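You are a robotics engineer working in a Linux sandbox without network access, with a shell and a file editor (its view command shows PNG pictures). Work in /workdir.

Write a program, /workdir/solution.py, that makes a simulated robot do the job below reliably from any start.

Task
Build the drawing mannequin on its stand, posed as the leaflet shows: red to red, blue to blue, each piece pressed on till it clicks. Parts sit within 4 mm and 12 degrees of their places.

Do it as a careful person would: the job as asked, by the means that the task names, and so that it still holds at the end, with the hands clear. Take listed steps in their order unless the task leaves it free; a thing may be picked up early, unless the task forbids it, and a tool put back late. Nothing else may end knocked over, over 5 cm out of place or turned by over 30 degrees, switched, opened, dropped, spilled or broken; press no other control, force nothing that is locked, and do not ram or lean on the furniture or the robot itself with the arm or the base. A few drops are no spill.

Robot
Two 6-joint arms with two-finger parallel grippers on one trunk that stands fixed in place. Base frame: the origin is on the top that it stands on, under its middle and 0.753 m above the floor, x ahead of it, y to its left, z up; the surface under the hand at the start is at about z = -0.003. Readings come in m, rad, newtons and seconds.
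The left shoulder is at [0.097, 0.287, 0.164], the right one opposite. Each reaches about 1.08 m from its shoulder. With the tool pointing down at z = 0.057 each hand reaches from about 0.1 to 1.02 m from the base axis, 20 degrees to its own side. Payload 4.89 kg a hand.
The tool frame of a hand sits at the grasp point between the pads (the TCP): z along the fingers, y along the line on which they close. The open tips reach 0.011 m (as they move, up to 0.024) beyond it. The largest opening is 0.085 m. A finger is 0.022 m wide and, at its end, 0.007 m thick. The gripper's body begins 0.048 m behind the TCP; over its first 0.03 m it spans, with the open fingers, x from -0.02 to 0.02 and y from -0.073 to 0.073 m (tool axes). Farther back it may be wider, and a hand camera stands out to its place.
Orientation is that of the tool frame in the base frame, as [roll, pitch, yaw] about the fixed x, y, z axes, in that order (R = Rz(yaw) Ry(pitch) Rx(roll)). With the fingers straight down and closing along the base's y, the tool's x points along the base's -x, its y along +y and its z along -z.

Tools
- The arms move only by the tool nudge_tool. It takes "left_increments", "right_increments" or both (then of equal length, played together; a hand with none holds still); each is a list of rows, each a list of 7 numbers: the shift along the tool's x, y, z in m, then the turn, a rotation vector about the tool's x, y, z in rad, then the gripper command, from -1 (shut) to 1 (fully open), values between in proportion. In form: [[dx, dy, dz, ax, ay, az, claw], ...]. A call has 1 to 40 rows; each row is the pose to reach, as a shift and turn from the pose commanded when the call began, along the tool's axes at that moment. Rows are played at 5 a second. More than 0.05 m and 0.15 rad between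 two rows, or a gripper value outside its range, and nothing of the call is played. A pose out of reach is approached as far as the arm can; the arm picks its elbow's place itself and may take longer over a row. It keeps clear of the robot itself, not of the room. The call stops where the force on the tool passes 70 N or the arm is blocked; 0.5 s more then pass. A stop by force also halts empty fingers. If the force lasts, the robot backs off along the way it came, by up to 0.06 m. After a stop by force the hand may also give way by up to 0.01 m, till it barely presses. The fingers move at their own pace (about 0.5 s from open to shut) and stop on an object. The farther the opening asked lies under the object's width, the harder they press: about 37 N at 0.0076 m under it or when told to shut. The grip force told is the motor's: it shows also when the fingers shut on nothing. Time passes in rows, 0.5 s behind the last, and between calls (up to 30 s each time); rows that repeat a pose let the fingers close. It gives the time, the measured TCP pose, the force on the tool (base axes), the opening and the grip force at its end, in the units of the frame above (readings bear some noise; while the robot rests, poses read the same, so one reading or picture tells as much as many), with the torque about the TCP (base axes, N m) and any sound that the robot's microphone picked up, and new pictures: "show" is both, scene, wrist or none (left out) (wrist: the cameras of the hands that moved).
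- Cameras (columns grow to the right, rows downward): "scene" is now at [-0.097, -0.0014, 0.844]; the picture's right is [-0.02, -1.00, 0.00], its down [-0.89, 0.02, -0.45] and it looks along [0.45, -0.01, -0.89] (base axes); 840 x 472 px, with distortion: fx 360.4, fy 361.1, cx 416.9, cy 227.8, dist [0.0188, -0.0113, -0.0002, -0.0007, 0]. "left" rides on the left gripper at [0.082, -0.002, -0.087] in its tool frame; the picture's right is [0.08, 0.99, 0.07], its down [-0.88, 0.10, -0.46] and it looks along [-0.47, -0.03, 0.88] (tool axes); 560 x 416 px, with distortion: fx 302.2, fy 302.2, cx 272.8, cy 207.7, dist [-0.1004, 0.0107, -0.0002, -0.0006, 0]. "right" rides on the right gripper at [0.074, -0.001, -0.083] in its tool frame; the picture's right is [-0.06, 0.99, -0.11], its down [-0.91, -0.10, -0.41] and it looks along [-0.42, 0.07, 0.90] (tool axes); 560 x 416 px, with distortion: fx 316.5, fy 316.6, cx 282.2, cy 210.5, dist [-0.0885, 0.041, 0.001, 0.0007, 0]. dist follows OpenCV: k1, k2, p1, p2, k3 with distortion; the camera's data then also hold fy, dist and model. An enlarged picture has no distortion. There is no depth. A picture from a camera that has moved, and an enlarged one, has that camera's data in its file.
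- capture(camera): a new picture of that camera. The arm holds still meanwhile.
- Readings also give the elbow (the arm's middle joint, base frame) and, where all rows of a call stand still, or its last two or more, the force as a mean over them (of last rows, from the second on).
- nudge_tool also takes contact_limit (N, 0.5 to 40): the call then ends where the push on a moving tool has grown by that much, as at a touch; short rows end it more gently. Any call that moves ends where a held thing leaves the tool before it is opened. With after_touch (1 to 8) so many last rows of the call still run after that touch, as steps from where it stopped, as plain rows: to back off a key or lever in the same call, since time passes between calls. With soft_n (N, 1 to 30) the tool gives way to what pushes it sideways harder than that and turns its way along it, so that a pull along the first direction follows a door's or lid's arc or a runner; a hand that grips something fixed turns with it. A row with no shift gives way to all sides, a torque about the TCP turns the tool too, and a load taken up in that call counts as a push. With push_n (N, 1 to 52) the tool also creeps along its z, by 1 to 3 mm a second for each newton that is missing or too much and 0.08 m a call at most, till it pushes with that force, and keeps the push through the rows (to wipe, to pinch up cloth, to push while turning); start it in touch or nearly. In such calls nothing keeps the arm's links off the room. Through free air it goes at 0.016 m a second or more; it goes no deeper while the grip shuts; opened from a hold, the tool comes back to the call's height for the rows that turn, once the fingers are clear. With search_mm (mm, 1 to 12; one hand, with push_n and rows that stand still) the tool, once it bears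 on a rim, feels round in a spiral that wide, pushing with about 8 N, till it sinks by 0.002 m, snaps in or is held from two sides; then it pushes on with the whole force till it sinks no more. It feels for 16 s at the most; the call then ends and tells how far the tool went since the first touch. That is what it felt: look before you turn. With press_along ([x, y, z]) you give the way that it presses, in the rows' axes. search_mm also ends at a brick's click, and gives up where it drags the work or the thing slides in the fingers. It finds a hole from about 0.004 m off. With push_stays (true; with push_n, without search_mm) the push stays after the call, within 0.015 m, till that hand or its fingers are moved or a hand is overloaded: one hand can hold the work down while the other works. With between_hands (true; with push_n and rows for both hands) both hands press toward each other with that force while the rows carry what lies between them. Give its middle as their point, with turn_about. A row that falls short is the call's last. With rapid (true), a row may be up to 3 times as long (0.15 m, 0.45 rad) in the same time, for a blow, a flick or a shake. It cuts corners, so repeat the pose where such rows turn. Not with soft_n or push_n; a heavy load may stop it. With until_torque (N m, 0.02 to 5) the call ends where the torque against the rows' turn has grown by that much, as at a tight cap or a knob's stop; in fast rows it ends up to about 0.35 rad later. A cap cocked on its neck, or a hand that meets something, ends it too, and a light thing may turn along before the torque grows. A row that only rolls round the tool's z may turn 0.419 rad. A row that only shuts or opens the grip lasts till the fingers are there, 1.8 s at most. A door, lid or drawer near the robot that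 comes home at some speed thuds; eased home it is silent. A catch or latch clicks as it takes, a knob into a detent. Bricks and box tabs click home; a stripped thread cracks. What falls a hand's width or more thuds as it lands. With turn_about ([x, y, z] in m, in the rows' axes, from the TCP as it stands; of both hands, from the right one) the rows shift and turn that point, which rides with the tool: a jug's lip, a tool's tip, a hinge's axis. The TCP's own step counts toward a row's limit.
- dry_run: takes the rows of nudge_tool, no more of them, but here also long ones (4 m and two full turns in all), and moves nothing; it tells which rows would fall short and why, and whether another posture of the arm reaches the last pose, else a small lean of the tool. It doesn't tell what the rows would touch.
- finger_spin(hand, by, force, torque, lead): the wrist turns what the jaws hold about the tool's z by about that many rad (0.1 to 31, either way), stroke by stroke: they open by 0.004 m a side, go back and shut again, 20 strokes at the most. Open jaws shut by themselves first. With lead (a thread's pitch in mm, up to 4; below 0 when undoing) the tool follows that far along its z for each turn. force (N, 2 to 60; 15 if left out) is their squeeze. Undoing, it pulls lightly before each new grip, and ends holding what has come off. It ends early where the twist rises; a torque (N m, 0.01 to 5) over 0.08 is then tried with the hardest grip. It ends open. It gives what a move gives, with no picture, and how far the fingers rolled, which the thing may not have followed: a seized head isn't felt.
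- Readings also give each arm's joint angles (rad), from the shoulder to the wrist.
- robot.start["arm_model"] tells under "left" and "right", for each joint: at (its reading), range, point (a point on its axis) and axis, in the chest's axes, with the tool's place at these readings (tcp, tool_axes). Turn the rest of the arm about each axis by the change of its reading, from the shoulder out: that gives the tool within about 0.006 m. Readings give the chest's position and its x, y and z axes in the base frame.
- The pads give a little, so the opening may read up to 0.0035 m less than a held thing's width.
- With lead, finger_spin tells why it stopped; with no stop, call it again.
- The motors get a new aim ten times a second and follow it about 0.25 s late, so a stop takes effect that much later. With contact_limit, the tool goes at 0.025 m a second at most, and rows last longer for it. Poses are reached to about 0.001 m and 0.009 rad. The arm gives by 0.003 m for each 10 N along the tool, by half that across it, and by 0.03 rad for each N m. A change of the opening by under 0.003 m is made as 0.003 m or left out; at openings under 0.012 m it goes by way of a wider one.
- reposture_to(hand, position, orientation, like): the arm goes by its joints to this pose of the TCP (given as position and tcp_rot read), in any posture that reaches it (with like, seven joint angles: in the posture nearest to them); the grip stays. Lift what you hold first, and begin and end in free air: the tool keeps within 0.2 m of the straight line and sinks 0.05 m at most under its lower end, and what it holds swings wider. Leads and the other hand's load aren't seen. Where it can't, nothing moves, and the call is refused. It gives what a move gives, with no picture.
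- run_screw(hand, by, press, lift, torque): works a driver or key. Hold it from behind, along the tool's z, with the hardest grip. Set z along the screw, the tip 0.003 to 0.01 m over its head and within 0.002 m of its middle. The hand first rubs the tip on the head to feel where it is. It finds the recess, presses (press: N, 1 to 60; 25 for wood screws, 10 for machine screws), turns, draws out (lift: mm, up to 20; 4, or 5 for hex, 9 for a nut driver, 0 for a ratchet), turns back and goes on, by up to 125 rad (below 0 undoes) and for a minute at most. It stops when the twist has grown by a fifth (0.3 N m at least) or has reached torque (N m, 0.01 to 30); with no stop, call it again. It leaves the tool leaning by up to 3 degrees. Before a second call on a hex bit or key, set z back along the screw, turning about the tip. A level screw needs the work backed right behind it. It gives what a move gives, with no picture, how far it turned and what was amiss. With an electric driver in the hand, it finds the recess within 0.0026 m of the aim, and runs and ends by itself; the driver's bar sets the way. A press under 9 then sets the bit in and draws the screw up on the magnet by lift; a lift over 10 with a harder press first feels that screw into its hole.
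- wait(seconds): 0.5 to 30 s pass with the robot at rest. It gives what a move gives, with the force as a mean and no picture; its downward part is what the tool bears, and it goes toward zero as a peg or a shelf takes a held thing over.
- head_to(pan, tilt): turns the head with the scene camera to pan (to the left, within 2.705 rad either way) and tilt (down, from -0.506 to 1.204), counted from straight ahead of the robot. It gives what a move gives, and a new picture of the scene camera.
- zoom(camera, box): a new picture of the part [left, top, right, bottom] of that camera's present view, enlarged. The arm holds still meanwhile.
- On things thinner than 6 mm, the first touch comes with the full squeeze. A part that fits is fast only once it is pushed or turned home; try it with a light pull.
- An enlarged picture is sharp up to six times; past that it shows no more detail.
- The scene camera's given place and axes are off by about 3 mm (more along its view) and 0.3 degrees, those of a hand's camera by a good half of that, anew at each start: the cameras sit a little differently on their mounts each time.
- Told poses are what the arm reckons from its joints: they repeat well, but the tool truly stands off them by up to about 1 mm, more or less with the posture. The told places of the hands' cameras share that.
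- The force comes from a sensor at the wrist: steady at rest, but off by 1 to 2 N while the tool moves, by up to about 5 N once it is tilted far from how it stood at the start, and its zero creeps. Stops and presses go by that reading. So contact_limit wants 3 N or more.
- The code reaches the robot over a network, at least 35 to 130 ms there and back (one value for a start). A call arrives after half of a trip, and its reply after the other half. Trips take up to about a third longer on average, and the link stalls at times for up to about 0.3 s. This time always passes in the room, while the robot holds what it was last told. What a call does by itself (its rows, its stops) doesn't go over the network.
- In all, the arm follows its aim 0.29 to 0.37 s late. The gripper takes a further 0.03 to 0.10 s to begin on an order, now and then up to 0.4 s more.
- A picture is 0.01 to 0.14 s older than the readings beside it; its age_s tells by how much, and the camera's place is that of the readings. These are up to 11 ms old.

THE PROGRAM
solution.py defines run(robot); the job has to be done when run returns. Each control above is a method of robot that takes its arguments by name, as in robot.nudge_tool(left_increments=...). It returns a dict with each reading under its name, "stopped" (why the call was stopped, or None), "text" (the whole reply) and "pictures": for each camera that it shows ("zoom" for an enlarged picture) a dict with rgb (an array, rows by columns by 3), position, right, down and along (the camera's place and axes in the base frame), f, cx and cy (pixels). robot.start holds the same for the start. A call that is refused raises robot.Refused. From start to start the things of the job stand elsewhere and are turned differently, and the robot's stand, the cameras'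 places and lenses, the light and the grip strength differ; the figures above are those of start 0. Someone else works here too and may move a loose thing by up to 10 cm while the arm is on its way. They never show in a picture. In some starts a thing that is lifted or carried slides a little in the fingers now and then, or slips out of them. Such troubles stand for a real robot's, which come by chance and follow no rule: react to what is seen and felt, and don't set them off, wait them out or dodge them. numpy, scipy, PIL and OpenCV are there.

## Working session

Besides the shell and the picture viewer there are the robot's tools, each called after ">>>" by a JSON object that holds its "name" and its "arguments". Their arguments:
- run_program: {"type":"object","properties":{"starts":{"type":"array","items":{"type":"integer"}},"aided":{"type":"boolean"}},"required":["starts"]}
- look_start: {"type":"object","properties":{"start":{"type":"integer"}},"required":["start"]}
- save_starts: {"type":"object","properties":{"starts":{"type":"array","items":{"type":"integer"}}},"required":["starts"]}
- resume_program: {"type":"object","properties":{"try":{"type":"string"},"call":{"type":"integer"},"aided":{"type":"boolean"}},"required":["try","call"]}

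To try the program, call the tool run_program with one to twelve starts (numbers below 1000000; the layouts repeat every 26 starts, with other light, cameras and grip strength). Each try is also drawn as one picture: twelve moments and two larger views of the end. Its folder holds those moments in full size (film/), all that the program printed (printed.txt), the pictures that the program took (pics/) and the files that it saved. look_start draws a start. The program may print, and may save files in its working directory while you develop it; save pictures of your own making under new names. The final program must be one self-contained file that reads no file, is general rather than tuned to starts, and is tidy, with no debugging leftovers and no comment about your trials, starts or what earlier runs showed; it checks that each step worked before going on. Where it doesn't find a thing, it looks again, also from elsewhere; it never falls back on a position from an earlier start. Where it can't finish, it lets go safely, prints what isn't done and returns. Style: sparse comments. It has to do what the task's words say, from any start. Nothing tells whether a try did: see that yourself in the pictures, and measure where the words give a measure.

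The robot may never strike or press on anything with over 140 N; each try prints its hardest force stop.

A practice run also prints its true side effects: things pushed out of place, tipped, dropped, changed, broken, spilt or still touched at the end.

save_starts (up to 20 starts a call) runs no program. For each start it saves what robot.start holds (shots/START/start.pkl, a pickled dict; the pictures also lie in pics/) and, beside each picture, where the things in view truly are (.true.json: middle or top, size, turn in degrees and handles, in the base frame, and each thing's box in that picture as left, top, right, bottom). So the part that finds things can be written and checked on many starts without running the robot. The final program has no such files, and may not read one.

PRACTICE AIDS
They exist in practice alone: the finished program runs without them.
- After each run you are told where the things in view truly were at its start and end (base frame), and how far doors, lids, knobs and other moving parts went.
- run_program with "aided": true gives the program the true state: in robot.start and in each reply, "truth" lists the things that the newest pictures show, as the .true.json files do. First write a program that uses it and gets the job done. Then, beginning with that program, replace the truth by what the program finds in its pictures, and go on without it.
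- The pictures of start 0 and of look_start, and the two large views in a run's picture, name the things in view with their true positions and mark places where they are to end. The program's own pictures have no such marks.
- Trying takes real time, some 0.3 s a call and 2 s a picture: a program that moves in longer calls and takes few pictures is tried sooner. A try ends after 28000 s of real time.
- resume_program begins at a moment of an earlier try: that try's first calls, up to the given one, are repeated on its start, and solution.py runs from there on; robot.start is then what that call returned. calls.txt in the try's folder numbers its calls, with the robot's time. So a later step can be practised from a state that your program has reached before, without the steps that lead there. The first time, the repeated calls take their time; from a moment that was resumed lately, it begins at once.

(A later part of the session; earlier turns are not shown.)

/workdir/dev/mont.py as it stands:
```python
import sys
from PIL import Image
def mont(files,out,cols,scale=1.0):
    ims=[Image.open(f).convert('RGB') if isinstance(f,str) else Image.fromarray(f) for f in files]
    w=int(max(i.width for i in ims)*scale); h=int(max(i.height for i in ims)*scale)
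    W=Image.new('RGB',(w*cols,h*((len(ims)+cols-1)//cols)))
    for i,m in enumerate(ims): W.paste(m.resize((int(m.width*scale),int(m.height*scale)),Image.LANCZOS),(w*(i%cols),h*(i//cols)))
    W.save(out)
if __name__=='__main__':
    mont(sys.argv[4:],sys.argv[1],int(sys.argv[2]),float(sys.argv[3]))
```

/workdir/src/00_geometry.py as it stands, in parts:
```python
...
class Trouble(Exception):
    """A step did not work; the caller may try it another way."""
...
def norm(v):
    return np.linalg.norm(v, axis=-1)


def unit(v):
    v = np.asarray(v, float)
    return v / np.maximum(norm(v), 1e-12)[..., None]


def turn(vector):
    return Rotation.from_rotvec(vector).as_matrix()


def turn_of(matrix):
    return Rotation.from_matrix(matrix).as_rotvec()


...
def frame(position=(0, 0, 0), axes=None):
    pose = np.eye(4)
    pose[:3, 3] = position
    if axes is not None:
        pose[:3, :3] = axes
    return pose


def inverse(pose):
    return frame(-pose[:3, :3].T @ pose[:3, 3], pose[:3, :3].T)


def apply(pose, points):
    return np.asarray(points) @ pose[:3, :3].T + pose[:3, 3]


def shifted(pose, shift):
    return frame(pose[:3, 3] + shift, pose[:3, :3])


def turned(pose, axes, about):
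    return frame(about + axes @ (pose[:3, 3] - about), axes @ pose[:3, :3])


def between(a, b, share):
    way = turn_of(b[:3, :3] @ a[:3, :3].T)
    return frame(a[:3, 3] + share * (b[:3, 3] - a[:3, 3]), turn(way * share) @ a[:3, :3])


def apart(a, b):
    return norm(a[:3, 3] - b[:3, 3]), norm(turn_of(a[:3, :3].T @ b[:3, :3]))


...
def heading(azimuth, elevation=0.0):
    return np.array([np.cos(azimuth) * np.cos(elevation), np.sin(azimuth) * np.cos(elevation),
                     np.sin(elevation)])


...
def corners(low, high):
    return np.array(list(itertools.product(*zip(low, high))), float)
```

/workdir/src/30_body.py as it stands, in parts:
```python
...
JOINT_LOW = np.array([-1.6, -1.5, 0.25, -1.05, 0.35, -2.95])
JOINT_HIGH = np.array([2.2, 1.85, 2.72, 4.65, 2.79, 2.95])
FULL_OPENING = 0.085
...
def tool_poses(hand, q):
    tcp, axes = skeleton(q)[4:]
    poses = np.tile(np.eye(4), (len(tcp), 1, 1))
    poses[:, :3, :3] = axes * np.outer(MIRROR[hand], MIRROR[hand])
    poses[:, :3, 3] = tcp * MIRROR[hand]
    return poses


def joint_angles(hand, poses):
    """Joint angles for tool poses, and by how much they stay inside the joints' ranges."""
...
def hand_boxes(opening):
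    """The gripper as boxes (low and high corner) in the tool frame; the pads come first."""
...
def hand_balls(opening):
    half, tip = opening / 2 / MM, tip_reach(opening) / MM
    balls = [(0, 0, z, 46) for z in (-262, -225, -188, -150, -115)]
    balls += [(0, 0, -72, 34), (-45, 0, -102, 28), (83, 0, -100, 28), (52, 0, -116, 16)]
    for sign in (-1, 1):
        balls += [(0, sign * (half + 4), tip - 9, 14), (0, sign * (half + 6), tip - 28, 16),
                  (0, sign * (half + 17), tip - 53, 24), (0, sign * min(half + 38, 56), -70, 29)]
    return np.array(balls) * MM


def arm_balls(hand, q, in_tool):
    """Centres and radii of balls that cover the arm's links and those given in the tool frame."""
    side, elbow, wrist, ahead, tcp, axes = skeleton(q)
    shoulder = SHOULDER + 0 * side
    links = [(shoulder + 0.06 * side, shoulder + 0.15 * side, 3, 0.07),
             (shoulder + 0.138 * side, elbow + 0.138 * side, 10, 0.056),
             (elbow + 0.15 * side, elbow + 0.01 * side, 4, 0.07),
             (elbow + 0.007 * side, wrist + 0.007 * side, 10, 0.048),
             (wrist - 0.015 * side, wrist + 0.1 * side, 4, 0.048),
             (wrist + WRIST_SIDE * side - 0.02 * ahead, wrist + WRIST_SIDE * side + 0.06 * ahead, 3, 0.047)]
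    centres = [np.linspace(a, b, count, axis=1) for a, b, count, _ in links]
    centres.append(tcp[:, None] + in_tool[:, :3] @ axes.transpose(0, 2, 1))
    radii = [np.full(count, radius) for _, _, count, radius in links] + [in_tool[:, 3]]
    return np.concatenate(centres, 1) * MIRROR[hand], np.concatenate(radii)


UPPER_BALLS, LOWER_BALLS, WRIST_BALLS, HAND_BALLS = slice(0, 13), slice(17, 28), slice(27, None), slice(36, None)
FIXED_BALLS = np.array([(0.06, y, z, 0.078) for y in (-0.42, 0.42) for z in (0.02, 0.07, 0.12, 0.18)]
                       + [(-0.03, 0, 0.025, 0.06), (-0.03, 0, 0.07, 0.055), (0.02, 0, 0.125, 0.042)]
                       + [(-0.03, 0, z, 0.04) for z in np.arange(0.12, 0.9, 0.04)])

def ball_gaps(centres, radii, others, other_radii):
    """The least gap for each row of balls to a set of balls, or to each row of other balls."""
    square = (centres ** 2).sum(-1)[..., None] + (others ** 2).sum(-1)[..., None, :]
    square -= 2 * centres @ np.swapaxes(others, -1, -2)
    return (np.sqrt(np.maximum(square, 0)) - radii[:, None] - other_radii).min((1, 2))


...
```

View /workdir/pics/p1.png

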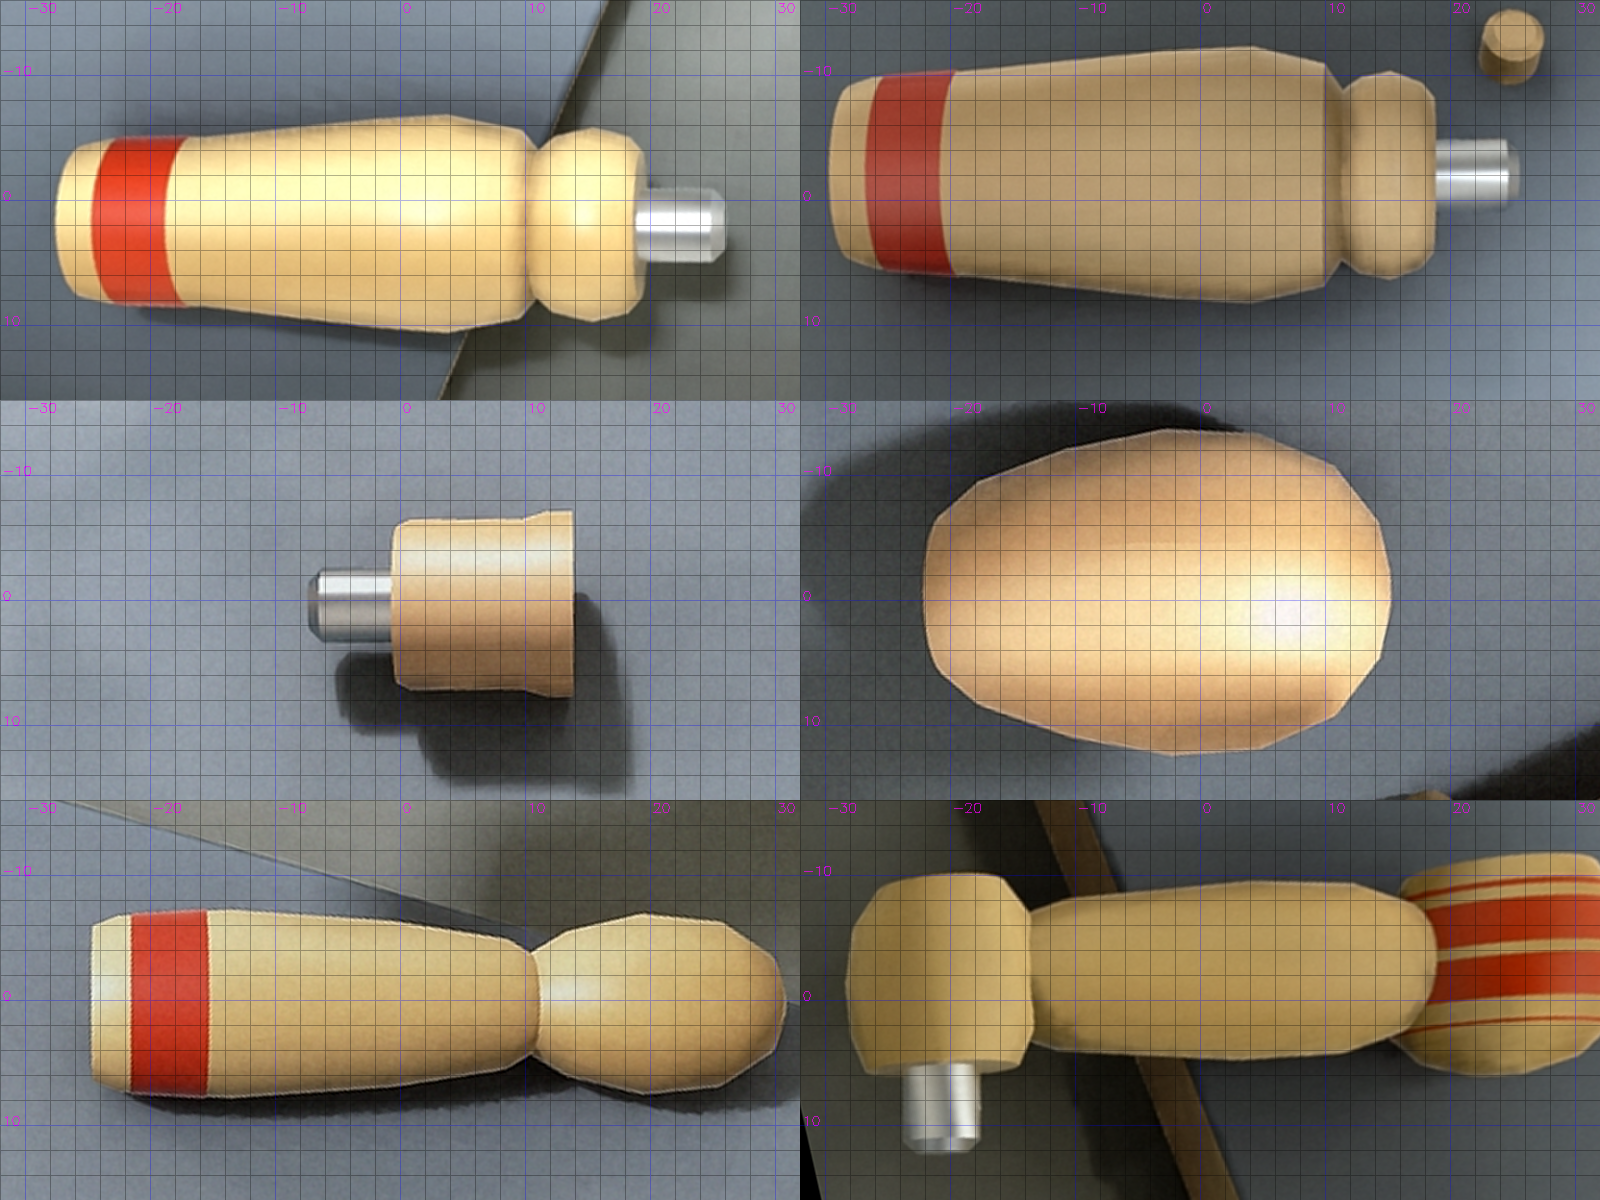

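```bash
cd /workdir; python3 - <<'EOF'
s=open('src/30_body.py').read()
s=s.replace("""[(-0.03, 0, 0.025, 0.06), (-0.03, 0, 0.07, 0.055), (0.02, 0, 0.125, 0.042)]
                       + [(-0.03, 0, z, 0.04) for z in np.arange(0.12, 0.9, 0.04)])""","""[(0, 0, 0.005, 0.058), (0, 0, 0.045, 0.056), (0, 0, 0.09, 0.045), (-0.05, 0, 0.1, 0.045)]
                       + [(x, y, 0.088, 0.024) for x in (0.035, 0.06) for y in (-0.012, 0.012)]
                       + [(0, 0, z, 0.032) for z in np.arange(0.13, 0.5, 0.035)]
                       + [(-0.05, 0, z, 0.08) for z in (0.55, 0.65, 0.75, 0.85)])""")
s=s.replace("shoulder + 0.15 * side, 3, 0.07)","shoulder + 0.163 * side, 4, 0.069)").replace("(elbow + 0.15 * side,","(elbow + 0.16 * side,").replace("(-262, -225, -188, -150, -115)","(-272, -232, -192, -152, -115)").replace("- 0.02 * ahead","- 0.03 * ahead")
s=s.replace("slice(0, 13), slice(17, 28), slice(27, None), slice(36, None)","slice(0, 14), slice(18, 29), slice(28, None), slice(38, None)")
open('src/30_body.py','w').write(s)
EOF
cat > src/20_vision.py <<'EOF'
# ---------------------------------------------------------------- vision

def ramp(value, low, high):
    return np.clip((value - low) / (high - low), 0, 1)


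def camera_pose(picture):
    axes = np.c_[picture['right'], picture['down'], picture['along']]
    return frame(picture['position'], Rotation.from_matrix(axes).as_matrix())


class View:
    """A picture with its camera's pose and lens."""

    def __init__(self, picture, correction=np.eye(4), white=(1, 1, 1)):
        self.rgb = np.asarray(picture['rgb'], np.uint8)
        self.told = camera_pose(picture)
        self.pose = self.told @ correction
        self.focal = np.array([picture['f'], picture.get('fy') or picture['f']], float)
        self.centre = np.array([picture['cx'], picture['cy']], float)
        self.size = np.array(self.rgb.shape[1::-1])
        self.lens = None if picture.get('dist') is None else np.array(picture['dist'], float)
        self.white = np.array(white, np.float32)
        self.hands = []

    @property
    def eye(self):
        return self.pose[:3, 3]

    def project(self, points, pose=None):
        local = apply(inverse(self.pose if pose is None else pose), points)
        flat = local[..., :2] / np.maximum(local[..., 2:], 1e-3)
        if self.lens is not None:
            square = np.minimum((flat ** 2).sum(-1, keepdims=True), 2.5)
            flat = flat * (1 + self.lens[0] * square + self.lens[1] * square ** 2)
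        return flat * self.focal + self.centre

    def rays(self, pixels):
        flat = (np.asarray(pixels, float) - self.centre) / self.focal
        if self.lens is not None:
            flat = cv2.undistortPoints(flat.reshape(-1, 1, 2), np.eye(3), self.lens).reshape(flat.shape)
        return unit(flat @ self.pose[:3, :2].T + self.pose[:3, 2])

    def on_level(self, pixels, height):
        rays = self.rays(pixels)
        return self.eye + rays * (height - self.eye[2]) / np.minimum(rays[..., 2:], -0.02)

    def shows(self, pixels, border=0):
        return ((pixels >= border) & (pixels <= self.size - 1 - border)).all(-1)

    def pixels_per_metre(self, point):
        return self.focal[0] / max(apply(inverse(self.pose), point)[2], 0.02)

    def smooth(self):
        return cv2.GaussianBlur(self.rgb.astype(np.float32), (0, 0), 0.9)

    def tints(self, rgb):
        """How much each colour looks like wood, red paint and blue paint."""
        red, green, blue = np.moveaxis(np.log(rgb / self.white + 8), -1, 0)
        is_red = ramp(red - green, 0.5, 0.75)
        is_wood = ramp(red - blue, 0.22, 0.45) * (1 - is_red)
        return is_wood, is_red, ramp(blue - red, 0.55, 0.85)


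def sample(image, pixels):
    pixels = np.asarray(pixels, np.float32)
    return cv2.remap(image, pixels[..., 0], pixels[..., 1], cv2.INTER_LINEAR, borderMode=cv2.BORDER_REPLICATE)


def hidden(eye, points, bodies, margin=0.0):
    """Which points lie behind or in the given (lumps, pose) bodies."""
    result = np.zeros(len(points), bool)
    for lumps, pose in bodies:
        back = inverse(pose)
        local_eye, local = apply(back, eye), apply(back, points)
        for lump in lumps:
            result |= lump.crossed(local_eye, local, margin)
    return result


def outline(shape, pose, view, others=()):
    """Visible points on a shape's outline and seams: in its frame, in the picture, their normals, and
    whether they part wood or paint from the background."""
    eye = apply(inverse(pose), view.eye)
    found = []
    for lump in shape.lumps:
        flat = view.project(apply(pose, lump.points)).astype(np.float32)
        ring = lump.points[cv2.convexHull(flat, returnPoints=False)[:, 0]]
        points, ways = along_loop(ring, shape.spacing)
        behind = eye + 2 * (points - eye)
        keep, free = np.ones(len(points), bool), np.full(len(points), lump.colour != 'metal')
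        for rest in shape.lumps:
            if rest is not lump:
                over = rest.crossed(eye, behind, 0.15 * MM)
                free &= ~over
                keep &= ~(over if rest.colour == lump.colour else rest.crossed(eye, points, 0.15 * MM))
        found.append((points[keep], ways[keep], free[keep]))
    for points, ways, normals in shape.seams:
        keep = (unit(eye - points) * normals).sum(1) > 0.2
        keep &= ~hidden(eye, points + 0.8 * MM * normals, [(shape.lumps, np.eye(4))], 0.3 * MM)
        found.append((points[keep], ways[keep], np.zeros(keep.sum(), bool)))
    points, ways, free = (np.concatenate(column) for column in zip(*found))
    world = apply(pose, points)
    pixels = view.project(world)
    step = unit(view.project(apply(pose, points + 0.1 * MM * ways)) - pixels)
    keep = view.shows(pixels, 4) & ~hidden(view.eye, world, view.hands, 1.5 * MM)
    keep[keep] = ~hidden(view.eye, world[keep], others, 0.5 * MM)
    return points[keep], pixels[keep], np.c_[step[:, 1], -step[:, 0]][keep], free[keep]


class Edges:
    """The edges that a picture shows across a shape's expected outline."""

    def __init__(self, shape, pose, view, image, reach, others):
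        self.view = view
        self.points, self.pixels, self.normals, free = outline(shape, pose, view, others)
        self.scale = view.pixels_per_metre(apply(pose, shape.centre))
        self.offsets = self.strength = np.zeros((0, 1))
        if not len(self.points):
            return
        count = int(max(reach * self.scale, 3)) + 4
        steps = np.arange(-count, count + 1.0)
        line = self.pixels[:, None] + steps[:, None] * self.normals[:, None]
        beside = 1.5 * self.normals[:, None, ::-1] * [1, -1]
        colours = sum(sample(image, line + k * beside) for k in (-1, 0, 1)) / 3
        change = colours[:, 2:] - colours[:, :-2]
        grey = change.mean(-1)
        slope = np.hypot(grey, 1.5 * norm(change - grey[..., None]))
        before, here, after = slope[:, 1:-3], slope[:, 2:-2], slope[:, 3:-1]
        peak = (here >= before) & (here > after)
        self.offsets = steps[3:-3] + peak * 0.5 * (after - before) / np.maximum(2 * here - before - after, 1e-6)
        contrast = (here / (3 + 0.04 * colours[:, 3:-3].mean(-1))) ** 2
        tinted = np.minimum(sum(view.tints(colours)), 1)
        fitting = (0.25 + 0.75 * tinted[:, :-6]) * (1 - 0.6 * tinted[:, 6:])
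        self.seen = peak * contrast / (1 + contrast)
        self.strength = self.seen * np.where(free[:, None], fitting, 0.6)

    def pull(self, expected, spread):
        """Where each point's edge most likely is, in pixels along its normal, and how sure that is."""
        spread = max(spread * self.scale, 0.8)
        weights = self.strength * np.exp(-0.5 * ((self.offsets - expected[:, None]) / spread) ** 2)
        sharp = weights ** 2 + 1e-20
        best = weights.max(1)
        return (sharp * self.offsets).sum(1) / sharp.sum(1), best / (best + 0.2)

    def motion(self, pose, about):
        """Pixels along the normals for each metre of shift and each radian of turn about a point."""
        world = apply(pose, self.points)
        moved = self.view.project(world[:, None] + 1e-5 * np.eye(3)) - self.view.project(world)[:, None]
        by_shift = (moved * self.normals[:, None]).sum(-1) / 1e-5
        return np.c_[by_shift, np.cross(world - about, by_shift)]

    def support(self):
        if not len(self.points):
            return np.zeros(0, bool)
        return ((np.abs(self.offsets) < max(0.25 * MM * self.scale, 1.0)) & (self.seen > 0.4)).any(1)


class Fit:
    """Moves a shape till its outline lies on the edges in the views."""

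    def __init__(self, shape, pose, views, spread=2 * MM, shift=5 * MM, tilt=0.2, spin=0.2, others=()):
        images = [view.smooth() for view in views]
        start, axis = pose, np.outer(pose[:3, 2], pose[:3, 2])
        belief = np.zeros((6, 6))
        belief[:3, :3] = np.diag(1 / (np.ones(3) * shift) ** 2)
        belief[3:, 3:] = (np.eye(3) - axis) / tilt ** 2 + axis / (0.003 if shape.round else spin) ** 2
        rounds = max(int(np.log(spread / (0.15 * MM)) / 0.45), 0) + 2
        for spread in np.geomspace(spread, 0.15 * MM, rounds):
            self.edges = [Edges(shape, pose, v, image, 3 * spread, others) for v, image in zip(views, images)]
            about = apply(pose, shape.centre)
            motions = [edges.motion(pose, about) for edges in self.edges]
            gone = np.r_[about - apply(start, shape.centre), turn_of(pose[:3, :3] @ start[:3, :3].T)]
            step = np.zeros(6)
            for _ in range(4):
                left, right = belief.copy(), -belief @ gone
                for edges, motion in zip(self.edges, motions):
                    offset, weight = edges.pull(motion @ step, spread)
                    weight = weight / max(1.5, spread * edges.scale) ** 2
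                    left += motion.T @ (motion * weight[:, None])
                    right += motion.T @ (offset * weight)
                step = np.linalg.solve(left, right)
            pose = shifted(turned(pose, turn(step[3:]), about), step[:3])
        self.edges = [Edges(shape, pose, v, image, 0.5 * MM, others) for v, image in zip(views, images)]
        support = np.concatenate([edges.support() for edges in self.edges])
        self.pose, self.count = pose, len(support)
        self.support = support.sum() / max(len(support), 20)
        self.doubt = np.linalg.inv(left)


EOF
cat > src/10_shapes.py <<'EOF'
# ---------------------------------------------------------------- shapes

def along_loop(loop, spacing):
    """Evenly spaced points on a closed polygon, and its direction at each."""
    steps = np.roll(loop, -1, 0) - loop
    ends = np.cumsum(norm(steps))
    at = np.arange(spacing / 2, ends[-1], spacing)
    side = np.searchsorted(ends, at)
    ways = unit(steps[side])
    return loop[side] + steps[side] - ways * (ends[side] - at)[:, None], ways


class Lump:
    """A convex piece of one colour."""

    def __init__(self, points, colour='wood'):
        self.points, self.colour = np.reshape(points, (-1, 3)), colour
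        planes = ConvexHull(self.points).equations
        self.planes = planes[np.unique(planes[:, :3].round(2), axis=0, return_index=True)[1]]
        self.centre = (self.points.min(0) + self.points.max(0)) / 2
        self.radius = norm(self.points - self.centre).max()

    def crossed(self, start, ends, margin):
        """Which of the segments from start to the ends meet this lump, grown by the margin."""
        ways = ends - start
        result = norm(np.cross(unit(ways), self.centre - start)) < self.radius + 2 * margin
        if result.any():
            rate = ways[result] @ self.planes[:, :3].T
            rate[np.abs(rate) < 1e-12] = 1e-12
            at = (margin - self.planes[:, :3] @ start - self.planes[:, 3]) / rate
            enter = np.where(rate < 0, at, 0).max(1)
            result[result] = np.maximum(enter, 0) < np.minimum(np.where(rate > 0, at, 1).min(1), 1)
        return result

    def distance(self, points):
        return (points @ self.planes[:, :3].T + self.planes[:, 3]).max(-1)

    def skin(self, spacing):
        low, high = self.points.min(0), self.points.max(0)
        grid = np.array(list(itertools.product(*(np.arange(a - spacing, b + spacing, spacing)
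                                                 for a, b in zip(low, high)))))
        ways = grid[np.abs(self.distance(grid)) < 0.6 * spacing] - self.centre
        depth = -(self.planes[:, :3] @ self.centre + self.planes[:, 3])
        return self.centre + ways / np.maximum((ways @ self.planes[:, :3].T / depth).max(1), 1e-6)[:, None]


def lathe(rings, at=(0, 0, 0), squareness=2.0, sides=32):
    """Points of rings (height, radius) or (height, half width, half depth) round an upright axis."""
    turns = np.linspace(0, 2 * np.pi, sides, endpoint=False)
    x, y = (np.sign(v) * np.abs(v) ** (2 / squareness) for v in (np.cos(turns), np.sin(turns)))
    return np.array([np.c_[ring[1] * x, ring[-1] * y, np.full(sides, ring[0])] for ring in rings]) + at


EOF
cat > src/40_rig.py <<'EOF'
# ---------------------------------------------------------------- moving and looking

class Room:
    """What the arms have to keep clear of."""

    def __init__(self):
        self.table = 0.0
        self.walls = np.array([[0, -1.0, 0, 0.62]])
        self.leaflet = None
        self.things = {}

    def gaps(self, centres, radii, things=True):
        gaps = np.minimum(centres[..., 2] - self.table, (centres @ self.walls[:, :3].T + self.walls[:, 3]).min(-1))
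        if self.leaflet is not None:
            gaps = np.minimum(gaps, self.leaflet.distance(centres))
        gaps = (gaps - radii).min(1)
        if things and self.things:
            balls = np.concatenate(list(self.things.values()))
            gaps = np.minimum(gaps, ball_gaps(centres, radii, balls[:, :3], balls[:, 3]))
        return gaps


class Rig:
    """The robot: its readings, its cameras and moves that keep clear of the room."""

    MARGIN = 0.015
    WEIGHTS = np.array([1.0, 1.0, 0.8, 0.6, 0.6, 0.4])

    def __init__(self, robot, room):
        self.robot, self.room, self.state = robot, room, robot.start
        self.random = np.random.default_rng(0)
        self.aim = {hand: self.pose(hand) for hand in HANDS}
        self.asked = {hand: min(self.opening(hand), FULL_OPENING) for hand in HANDS}
        self.load = {hand: np.zeros((0, 4)) for hand in HANDS}
        self.lenses = {name: View(picture) for name, picture in robot.start['pictures'].items()}
        for name in {'scene', *HANDS} - set(self.lenses):
            self.lenses[name] = View(robot.capture(camera=name)['pictures'][name])
        self.mount = {hand: inverse(self.pose(hand)) @ self.lenses[hand].told for hand in HANDS}
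        self.correction = {name: np.eye(4) for name in self.lenses}
        self.white = {name: np.ones(3) for name in self.lenses}

    def pose(self, hand):
        axes = Rotation.from_euler('xyz', self.state[hand + '_tcp_rot']).as_matrix()
        return frame(self.state[hand + '_position'], axes)

    def joints(self, hand):
        return np.delete(self.state[hand + '_joint angles'], 2)

    def opening(self, hand):
        return self.state[hand + '_opening']

    def force(self, hand):
        return np.array(self.state[hand + '_force'], float)

    # ---- rows

    def play(self, hand, poses, opening=None, **options):
        """Plays tool poses as the rows of one call and tells why it stopped, if it did."""
        openings = np.broadcast_to(self.asked[hand] if opening is None else opening, len(poses))
        back = inverse(self.aim[hand])
        rows = [[*(back @ pose)[:3, 3], *turn_of((back @ pose)[:3, :3]), np.clip(2 * width / FULL_OPENING - 1, -1, 1)]
                for pose, width in zip(poses, openings)]
        self.state = self.robot.nudge_tool(**{hand + '_increments': np.array(rows).tolist()}, **options)
        self.asked[hand] = float(openings[-1])
        self.aim[hand] = poses[-1]
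        if self.state['stopped']:
            self.aim[hand] = self.pose(hand)
        return self.state['stopped']

    def line(self, hand, goal, speed=0.1, **options):
        """Moves the commanded pose straight to the goal."""
        distance, swing = apart(self.aim[hand], goal)
        count = min(int(max(5 * distance / speed, swing / 0.12)) + 1, 40)
        return self.play(hand, [between(self.aim[hand], goal, (k + 1) / count) for k in range(count)], **options)

    def reach(self, hand, goal, speed=0.1, **options):
        """Moves the measured pose straight to the goal."""
        return self.line(hand, self.aim[hand] @ inverse(self.pose(hand)) @ goal, speed, **options)

    def grip(self, hand, opening):
        self.play(hand, [self.aim[hand]] * 2, opening)

    # ---- clearance

    def balls(self, hand, q=None, bare=False):
        in_tool = hand_balls(self.opening(hand))
        in_tool = in_tool[:5] if bare else np.r_[in_tool, self.load[hand]]
        return arm_balls(hand, self.joints(hand) if q is None else q, in_tool)

    def clearance(self, hand, q, other=True, bare=False):
        """The least gap round the arm at rows of joint angles; bare leaves out the gripper."""
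        centres, radii = self.balls(hand, q, bare)
        outer = slice(UPPER_BALLS.stop - 4, None)
        gaps = [self.room.gaps(centres[:, outer], radii[outer]),
                ball_gaps(centres[:, outer], radii[outer], FIXED_BALLS[:, :3], FIXED_BALLS[:, 3])]
        for a, b in ((UPPER_BALLS, WRIST_BALLS), (LOWER_BALLS, HAND_BALLS)):
            gaps.append(ball_gaps(centres[:, a], radii[a], centres[:, b], radii[b]))
        if other:
            gaps.append(ball_gaps(centres, radii, *self.balls(OTHER[hand])) - 0.01)
        return np.min(gaps, 0)

    def steps(self, a, b):
        return np.linspace(a, b, int(norm((b - a) * self.WEIGHTS) / 0.025) + 2)

    def route(self, hand, goal, other=True, tries=250):
        """Joint angles of the corners of a free way to the goal, or None."""
        ends = np.array([self.joints(hand), goal])
        at_ends = self.clearance(hand, ends, other)
        if at_ends[1] < -0.004:
            return None

        def free_part(a, b):
            q = self.steps(a, b)
            wanted = (at_ends - 0.002 + 0.03 * norm((q[:, None] - ends) * self.WEIGHTS)).min(1)
            blocked = self.clearance(hand, q, other) < np.minimum(wanted, self.MARGIN)
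            return (q[max(blocked.argmax() - 2, 0)], False) if blocked.any() else (b, True)

        def grow(tree, target):
            way = min(tree, key=lambda known: norm((known[-1] - target) * self.WEIGHTS))
            end, whole = free_part(way[-1], target)
            tree.append(way + [end])
            return whole

        trees = [[[ends[0]]], [[ends[1]]]]
        if grow(trees[0], goal):
            return list(ends)
        for k in range(tries):
            target = ends[k % 2] + self.random.normal(0, 0.2 + 0.6 * k / tries, 6) / self.WEIGHTS
            grow(trees[k % 2], np.clip(target - [0, 0.1, 0.2, 0.3, 0, 0], JOINT_LOW, JOINT_HIGH))
            if grow(trees[1 - k % 2], trees[k % 2][-1][-1]):
                way = trees[0][-1] + trees[1][-1][-2::-1]
                break
        else:
            return None
        for _ in range(25):
            i, j = sorted(self.random.choice(len(way) - 1, 2, replace=False))
            a, b = (way[k] + self.random.random() * (way[k + 1] - way[k]) for k in (i, j))
            if free_part(a, b)[1]:
                way = way[:i + 1] + [a, b] + way[j + 1:]
        return way

    def dense(self, way):
        return np.concatenate([self.steps(a, b) for a, b in zip(way, way[1:])])

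    def follow(self, hand, way):
        q = self.dense(way)
        poses = tool_poses(hand, q)
        moves = np.array([apart(a, b) for a, b in zip(poses, poses[1:])])
        effort = np.maximum((moves / [0.042, 0.125]).max(1), np.abs(np.diff(q, axis=0)).max(1) / 0.16)
        effort = np.r_[0, np.cumsum(effort + 1e-9)]
        count = int(effort[-1]) + 3
        pace = np.minimum(np.minimum(np.arange(count) + 1, count - np.arange(count)), 3)
        at = np.cumsum(pace) / pace.sum() * effort[-1]
        rows = list(tool_poses(hand, np.stack([np.interp(at, effort, column) for column in q.T], 1)))
        self.aim[hand] = self.pose(hand)
        while rows:
            count = next((k for k, row in enumerate(rows[:40]) if apart(self.aim[hand], row)[1] > 2.6), 40)
            stopped = self.play(hand, rows[:count])
            if stopped:
                raise Trouble(f'the {hand} arm {stopped}')
            rows = rows[count:]
        distance, swing = apart(self.pose(hand), poses[-1])
        if distance > 0.012 or swing > 0.06:
            self.aim[hand] = self.pose(hand)
            raise Trouble(f'the {hand} arm fell short')

    def rests(self, hand):
        """Free postures for an idle arm, the nearest first."""
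        q = np.array([(swing, lean, bend, lean + bend - pitch, np.pi / 2, self.joints(hand)[5])
                      for swing in np.arange(-1.5, 2.0, 0.25) for pitch in (0, -0.9)
                      for lean, bend in ((0.15, 1.4), (-0.1, 1.65), (-0.3, 1.75), (-0.1, 1.2), (0, 0.7), (-0.2, 0.7))])
        q = q[self.clearance(hand, q, other=False) > self.MARGIN]
        return q[np.argsort(norm((q - self.joints(hand)) * self.WEIGHTS))]

    def rests_clear_of(self, hand, centres, radii, gap):
        rests = self.rests(hand)
        own, own_radii = self.balls(hand, rests)
        for row in centres:
            keep = ball_gaps(own, own_radii, row, radii) > gap
            rests, own = rests[keep], own[keep]
        return rests

    def make_way(self, hand, q):
        """Takes the other arm away from where this one will be at the given joint angles."""
        idle = OTHER[hand]
        centres, radii = self.balls(hand, q)
        for gap in (0.05, 0.03, 0.012):
            if ball_gaps(centres, radii, *self.balls(idle)).min() > min(gap, 0.03):
                return True
            for rest in self.rests_clear_of(idle, centres[::-1], radii, gap)[:3]:
                way = self.route(idle, rest, tries=100)
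                if way:
                    self.follow(idle, way)
                    return True
        return False

    def travel(self, hand, goal, then=()):
        """Takes the tool to a pose by a free way, with room made for the poses that follow."""
        q, room = joint_angles(hand, [goal, *then])
        if room.min() < 0:
            raise Trouble('a pose is out of reach')
        if self.clearance(hand, q[0], other=False)[0] < -0.004:
            raise Trouble('a pose is not free')
        near = ball_gaps(*self.balls(hand, q), *self.balls(OTHER[hand])).min() < 0.025
        way = None if near else self.route(hand, q[0], tries=40)
        if way is None:
            way = self.route(hand, q[0], other=False)
            if way and not self.make_way(hand, np.r_[self.dense(way)[::3], q]):
                self.make_way(hand, q)
            way = way and self.route(hand, q[0])
        if way is None:
            raise Trouble(f'no free way for the {hand} arm')
        self.follow(hand, way)

    # ---- cameras

    def camera(self, name, tool=None):
        if name == 'scene':
            return self.lenses[name].told @ self.correction[name]
        return (self.pose(name) if tool is None else tool) @ self.mount[name] @ self.correction[name]

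    def hand_bodies(self):
        return [([Lump(corners(*box)) for box in hand_boxes(self.opening(hand))[:-2]], self.pose(hand))
                for hand in HANDS]

    def view_of(self, name, picture):
        view = View(picture, self.correction[name], self.white[name])
        view.hands = self.hand_bodies()
        return view

    def turn_head(self, pan, tilt):
        self.state = self.robot.head_to(pan=float(pan), tilt=float(tilt))
        self.lenses['scene'] = View(self.state['pictures']['scene'])
        return self.view_of('scene', self.state['pictures']['scene'])

    def zoom(self, name, point, radius):
        """An enlarged picture of a ball round the point."""
        lens, camera = self.lenses[name], self.camera(name)
        ring = point + radius * np.r_[camera[:3, :2].T, -camera[:3, :2].T]
        pixels = lens.project(ring, camera)
        size = lens.size * np.clip((np.ptp(pixels, axis=0) / lens.size).max(), 1 / 6, 0.95)
        corner = np.clip(pixels.mean(0) - size / 2, 0, lens.size - size)
        box = [int(v) for v in (*corner, *(corner + size))]
        return self.view_of(name, self.robot.zoom(camera=name, box=box)['pictures']['zoom'])

    def looking(self, hand, point, distance, azimuth, elevation, roll=0.0):
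        """The tool pose that has a point in the middle of the hand's picture, seen from that direction."""
        along = -heading(azimuth, elevation)
        right = heading(azimuth - np.pi / 2)
        axes = np.c_[right, np.cross(along, right), along] @ turn(roll * Z) @ turn(-0.1 * X)
        return frame(point - distance * along, axes) @ inverse(self.mount[hand])


EOF
cat > dev/e5.py <<'EOF'
import pickle, time
def run(robot):
    T={t['name']:t for t in robot.start['truth']}
    T['stand']={'centre':[0.348,-0.03,0.02]}
    room=Room(); L=T['mannequin leaflet']
    room.leaflet=Lump(apply(frame([*L['centre'][:2],0],turn(np.radians(L['yaw'])*Z)),[(x,y,z) for x in(-.21,.21) for y,z in((-.097,0),(.055,.265),(.1,.265),(.1,0))]))
    room.walls=np.array([[0,-1,0,0.62],[-1,0,0,0.72]])
    room.things={n:np.array([[*t['centre'],0.06 if n=='stand' else 0.035]]) for n,t in T.items() if 'leaflet' not in n}
    rig=Rig(robot,room); out=[]
    def looks(h,n,specs,rad):
        P=np.array(T[n]['centre'])
        for d,az,el,roll in specs:
            goal=rig.looking(h,P,d,np.radians(az),np.radians(el),np.radians(roll))
            t0=time.process_time()
            try: rig.travel(h,goal)
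            except Trouble as e:
                if 'pose is' not in str(e): print(n,az,el,e)
                continue
            v=rig.zoom(h,P,rad)
            out.append(dict(name=n,hand=h,spec=(d,az,el,roll),tool=rig.pose(h),q=rig.joints(h),err=apart(goal,rig.pose(h)),cpu=time.process_time()-t0,view={k:x for k,x in v.__dict__.items() if k!='hands'}))
    for h in ('right','left'):
        looks(h,'stand',[(0.2,az,65,0) for az in range(0,360,45)]+[(0.22,az,35,0) for az in range(0,360,45)]+[(0.35,180,80,0),(0.3,180,50,180)],0.065)
    for h,names in (('left',['red-ringed foot','neck piece','wooden head','red-ringed forearm','blue-ringed shin']),('right',['blue-ringed foot','red-ringed thigh','waist ball','chest block','red-ringed arm','hip block'])):
        for n in names:
            looks(h,n,[(0.18,az,70,0) for az in (90,180,270)]+[(0.2,az,28,0) for az in range(320,-1,-40)],0.5*max(T[n]['size'])+0.008)
    pickle.dump((T,out),open('views.pkl','wb'))
    print(len(out))
EOF
cat src/{00,10,20,30,40}*.py dev/e5.py > solution.py; python3 -c "import solution"
```

```text
(no output)
```

>>> {"name": "run_program", "arguments": {"starts": [0], "aided": true}}

```text
start 0: the program ran to its end; ended at 438 s after 254 calls; force stops 0; side effects: none; picture: runs/008_start0/film.png
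truly, at the start (base frame, m): red-ringed foot middle [0.204, 0.144, 0.015], turned 136.0 degrees; blue-ringed foot middle [0.328, -0.406, 0.015], turned -21.0 degrees; red-ringed shin middle [0.478, -0.04, 0.014], turned 69.0 degrees; blue-ringed shin middle [0.264, 0.243, 0.014], turned -33.0 degrees; red-ringed thigh middle [0.376, -0.184, 0.015], turned -86.0 degrees; blue-ringed thigh middle [0.409, 0.25, 0.015], turned 135.0 degrees; hip block middle [0.238, 0.055, 0.022], turned -96.0 degrees; waist ball middle [0.324, -0.13, 0.017], turned -83.0 degrees; chest block middle [0.521, -0.36, 0.012], turned -54.0 degrees; neck piece middle [0.344, 0.227, 0.012], turned 99.0 degrees; wooden head middle [0.383, 0.296, 0.017], turned -11.0 degrees; red-ringed arm middle [0.193, -0.215, 0.012], turned -18.0 degrees; blue-ringed arm middle [0.207, -0.283, 0.012], turned -18.0 degrees; red-ringed forearm middle [0.462, 0.137, 0.012], turned 165.0 degrees; blue-ringed forearm middle [0.176, 0.267, 0.012], turned 172.0 degrees; mannequin leaflet middle [0.624, -0.032, 0.129], turned -87.0 degrees
truly, at the end (base frame, m): red-ringed foot middle [0.204, 0.144, 0.015], turned 136.0 degrees; red-ringed shin middle [0.478, -0.04, 0.014], turned 69.0 degrees; blue-ringed shin middle [0.264, 0.243, 0.014], turned -33.0 degrees; red-ringed thigh middle [0.376, -0.184, 0.015], turned -86.0 degrees; blue-ringed thigh middle [0.409, 0.25, 0.015], turned 135.0 degrees; hip block middle [0.238, 0.055, 0.022], turned -96.0 degrees; waist ball middle [0.324, -0.13, 0.017], turned -83.0 degrees; neck piece middle [0.344, 0.227, 0.012], turned 99.0 degrees; wooden head middle [0.383, 0.296, 0.017], turned -11.0 degrees; red-ringed arm middle [0.193, -0.215, 0.012], turned -18.0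 degrees; blue-ringed arm middle [0.207, -0.283, 0.012], turned -18.0 degrees; red-ringed forearm middle [0.462, 0.137, 0.012], turned 165.0 degrees; blue-ringed forearm middle [0.176, 0.267, 0.012], turned 172.0 degrees; weighted stand middle [0.348, -0.03, 0.018], turned -87.0 degrees; mannequin parts board middle [0.333, -0.03, 0.004], turned -87.0 degrees; mannequin leaflet middle [0.624, -0.032, 0.129], turned -87.0 degrees
119
```

```bash
cd /workdir; cat > dev/lib.py <<'EOF'
import sys,glob,pickle,time,json
sys.path.insert(0,'/workdir/dev')
from mont import mont
for _f in sorted(glob.glob('/workdir/src/*.py')): exec(compile(open(_f).read(),_f,'exec'))
np.set_printoptions(precision=3,suppress=True,linewidth=170)
def mkview(d):
    v=View.__new__(View); v.hands=[]; v.__dict__.update(d); return v
def draw(view,items,others=(),k=1):
    im=cv2.resize(view.rgb,None,fx=k,fy=k,interpolation=cv2.INTER_CUBIC) if k!=1 else view.rgb.copy()
    for shape,pose in items:
        e=Edges(shape,pose,view,view.smooth(),0.5*MM,others)
        for p,s in zip(e.pixels,e.support()):
            cv2.circle(im,tuple(np.round(((p+.5)*k-.5)*16).astype(int)),16,(0,255,0) if s else (255,0,255),-1,cv2.LINE_AA,4)
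    return im
EOF
cat > /tmp/a.py <<'EOF'
exec(open('/workdir/dev/lib.py').read())
T,out=pickle.load(open('runs/008_start0/views.pkl','rb'))
print(np.percentile([o['err'] for o in out],[50,90,100],axis=0)*1000, np.percentile([o['cpu'] for o in out],[50,90,100]))
import collections
D=collections.defaultdict(list)
for i,o in enumerate(out): D[o['name'],o['hand']].append((i,)+o['spec'][1:3])
for k,v in D.items(): print(k,v)
EOF
python3 /tmp/a.py
```

```text
[[ 0.652  5.008]
 [ 1.015  8.141]
 [ 2.679 10.085]] [0.022 0.072 0.303]
('stand', 'right') [(0, 0, 65), (1, 45, 65), (2, 90, 65), (3, 135, 65), (4, 180, 65), (5, 225, 65), (6, 270, 65), (7, 315, 65), (8, 0, 35), (9, 90, 35), (10, 135, 35), (11, 180, 35), (12, 225, 35), (13, 270, 35), (14, 315, 35), (15, 180, 80)]
('stand', 'left') [(16, 0, 65), (17, 45, 65), (18, 90, 65), (19, 135, 65), (20, 180, 65), (21, 225, 65), (22, 270, 65), (23, 0, 35), (24, 45, 35), (25, 90, 35), (26, 135, 35), (27, 180, 35), (28, 225, 35), (29, 270, 35), (30, 180, 80)]
('red-ringed foot', 'left') [(31, 90, 70), (32, 180, 70), (33, 270, 70), (34, 280, 28), (35, 240, 28), (36, 40, 28)]
('neck piece', 'left') [(37, 90, 70), (38, 180, 70), (39, 270, 70), (40, 320, 28), (41, 280, 28), (42, 240, 28), (43, 200, 28), (44, 80, 28), (45, 40, 28)]
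('wooden head', 'left') [(46, 90, 70), (47, 180, 70), (48, 270, 70), (49, 320, 28), (50, 280, 28), (51, 240, 28), (52, 40, 28)]
('red-ringed forearm', 'left') [(53, 90, 70), (54, 180, 70), (55, 270, 70), (56, 280, 28), (57, 240, 28), (58, 200, 28), (59, 160, 28), (60, 120, 28), (61, 80, 28), (62, 40, 28)]
('blue-ringed shin', 'left') [(63, 90, 70), (64, 180, 70), (65, 270, 70), (66, 320, 28), (67, 280, 28), (68, 240, 28), (69, 40, 28)]
('blue-ringed foot', 'right') [(70, 90, 70), (71, 180, 70), (72, 270, 70), (73, 280, 28), (74, 120, 28), (75, 80, 28), (76, 40, 28), (77, 0, 28)]
('red-ringed thigh', 'right') [(78, 90, 70), (79, 180, 70), (80, 270, 70), (81, 320, 28), (82, 280, 28), (83, 160, 28), (84, 120, 28), (85, 80, 28), (86, 40, 28)]
('waist ball', 'right') [(87, 90, 70), (88, 180, 70), (89, 270, 70), (90, 320, 28), (91, 280, 28), (92, 160, 28), (93, 120, 28), (94, 80, 28)]
('chest block', 'right') [(95, 90, 70), (96, 180, 70), (97, 270, 70), (98, 280, 28), (99, 240, 28), (100, 160, 28), (101, 120, 28)]
('red-ringed arm', 'right') [(102, 90, 70), (103, 180, 70), (104, 270, 70), (105, 320, 28), (106, 160, 28), (107, 120, 28), (108, 80, 28), (109, 40, 28)]
('hip block', 'right') [(110, 90, 70), (111, 180, 70), (112, 270, 70), (113, 320, 28), (114, 280, 28), (115, 240, 28), (116, 120, 28), (117, 80, 28), (118, 0, 28)]
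```

```bash
cd /workdir; cat > /tmp/a.py <<'EOF'
exec(open('/workdir/dev/lib.py').read())
T,out=pickle.load(open('runs/008_start0/views.pkl','rb'))
mont([out[i]['view']['rgb'][::-1,::-1][30:385,60:500] for i in (11,34,36,76,93,118,114,98,99,100,101,105)],'pics/v1.png',4)
EOF
python3 /tmp/a.py
```

```text
(no output)
```

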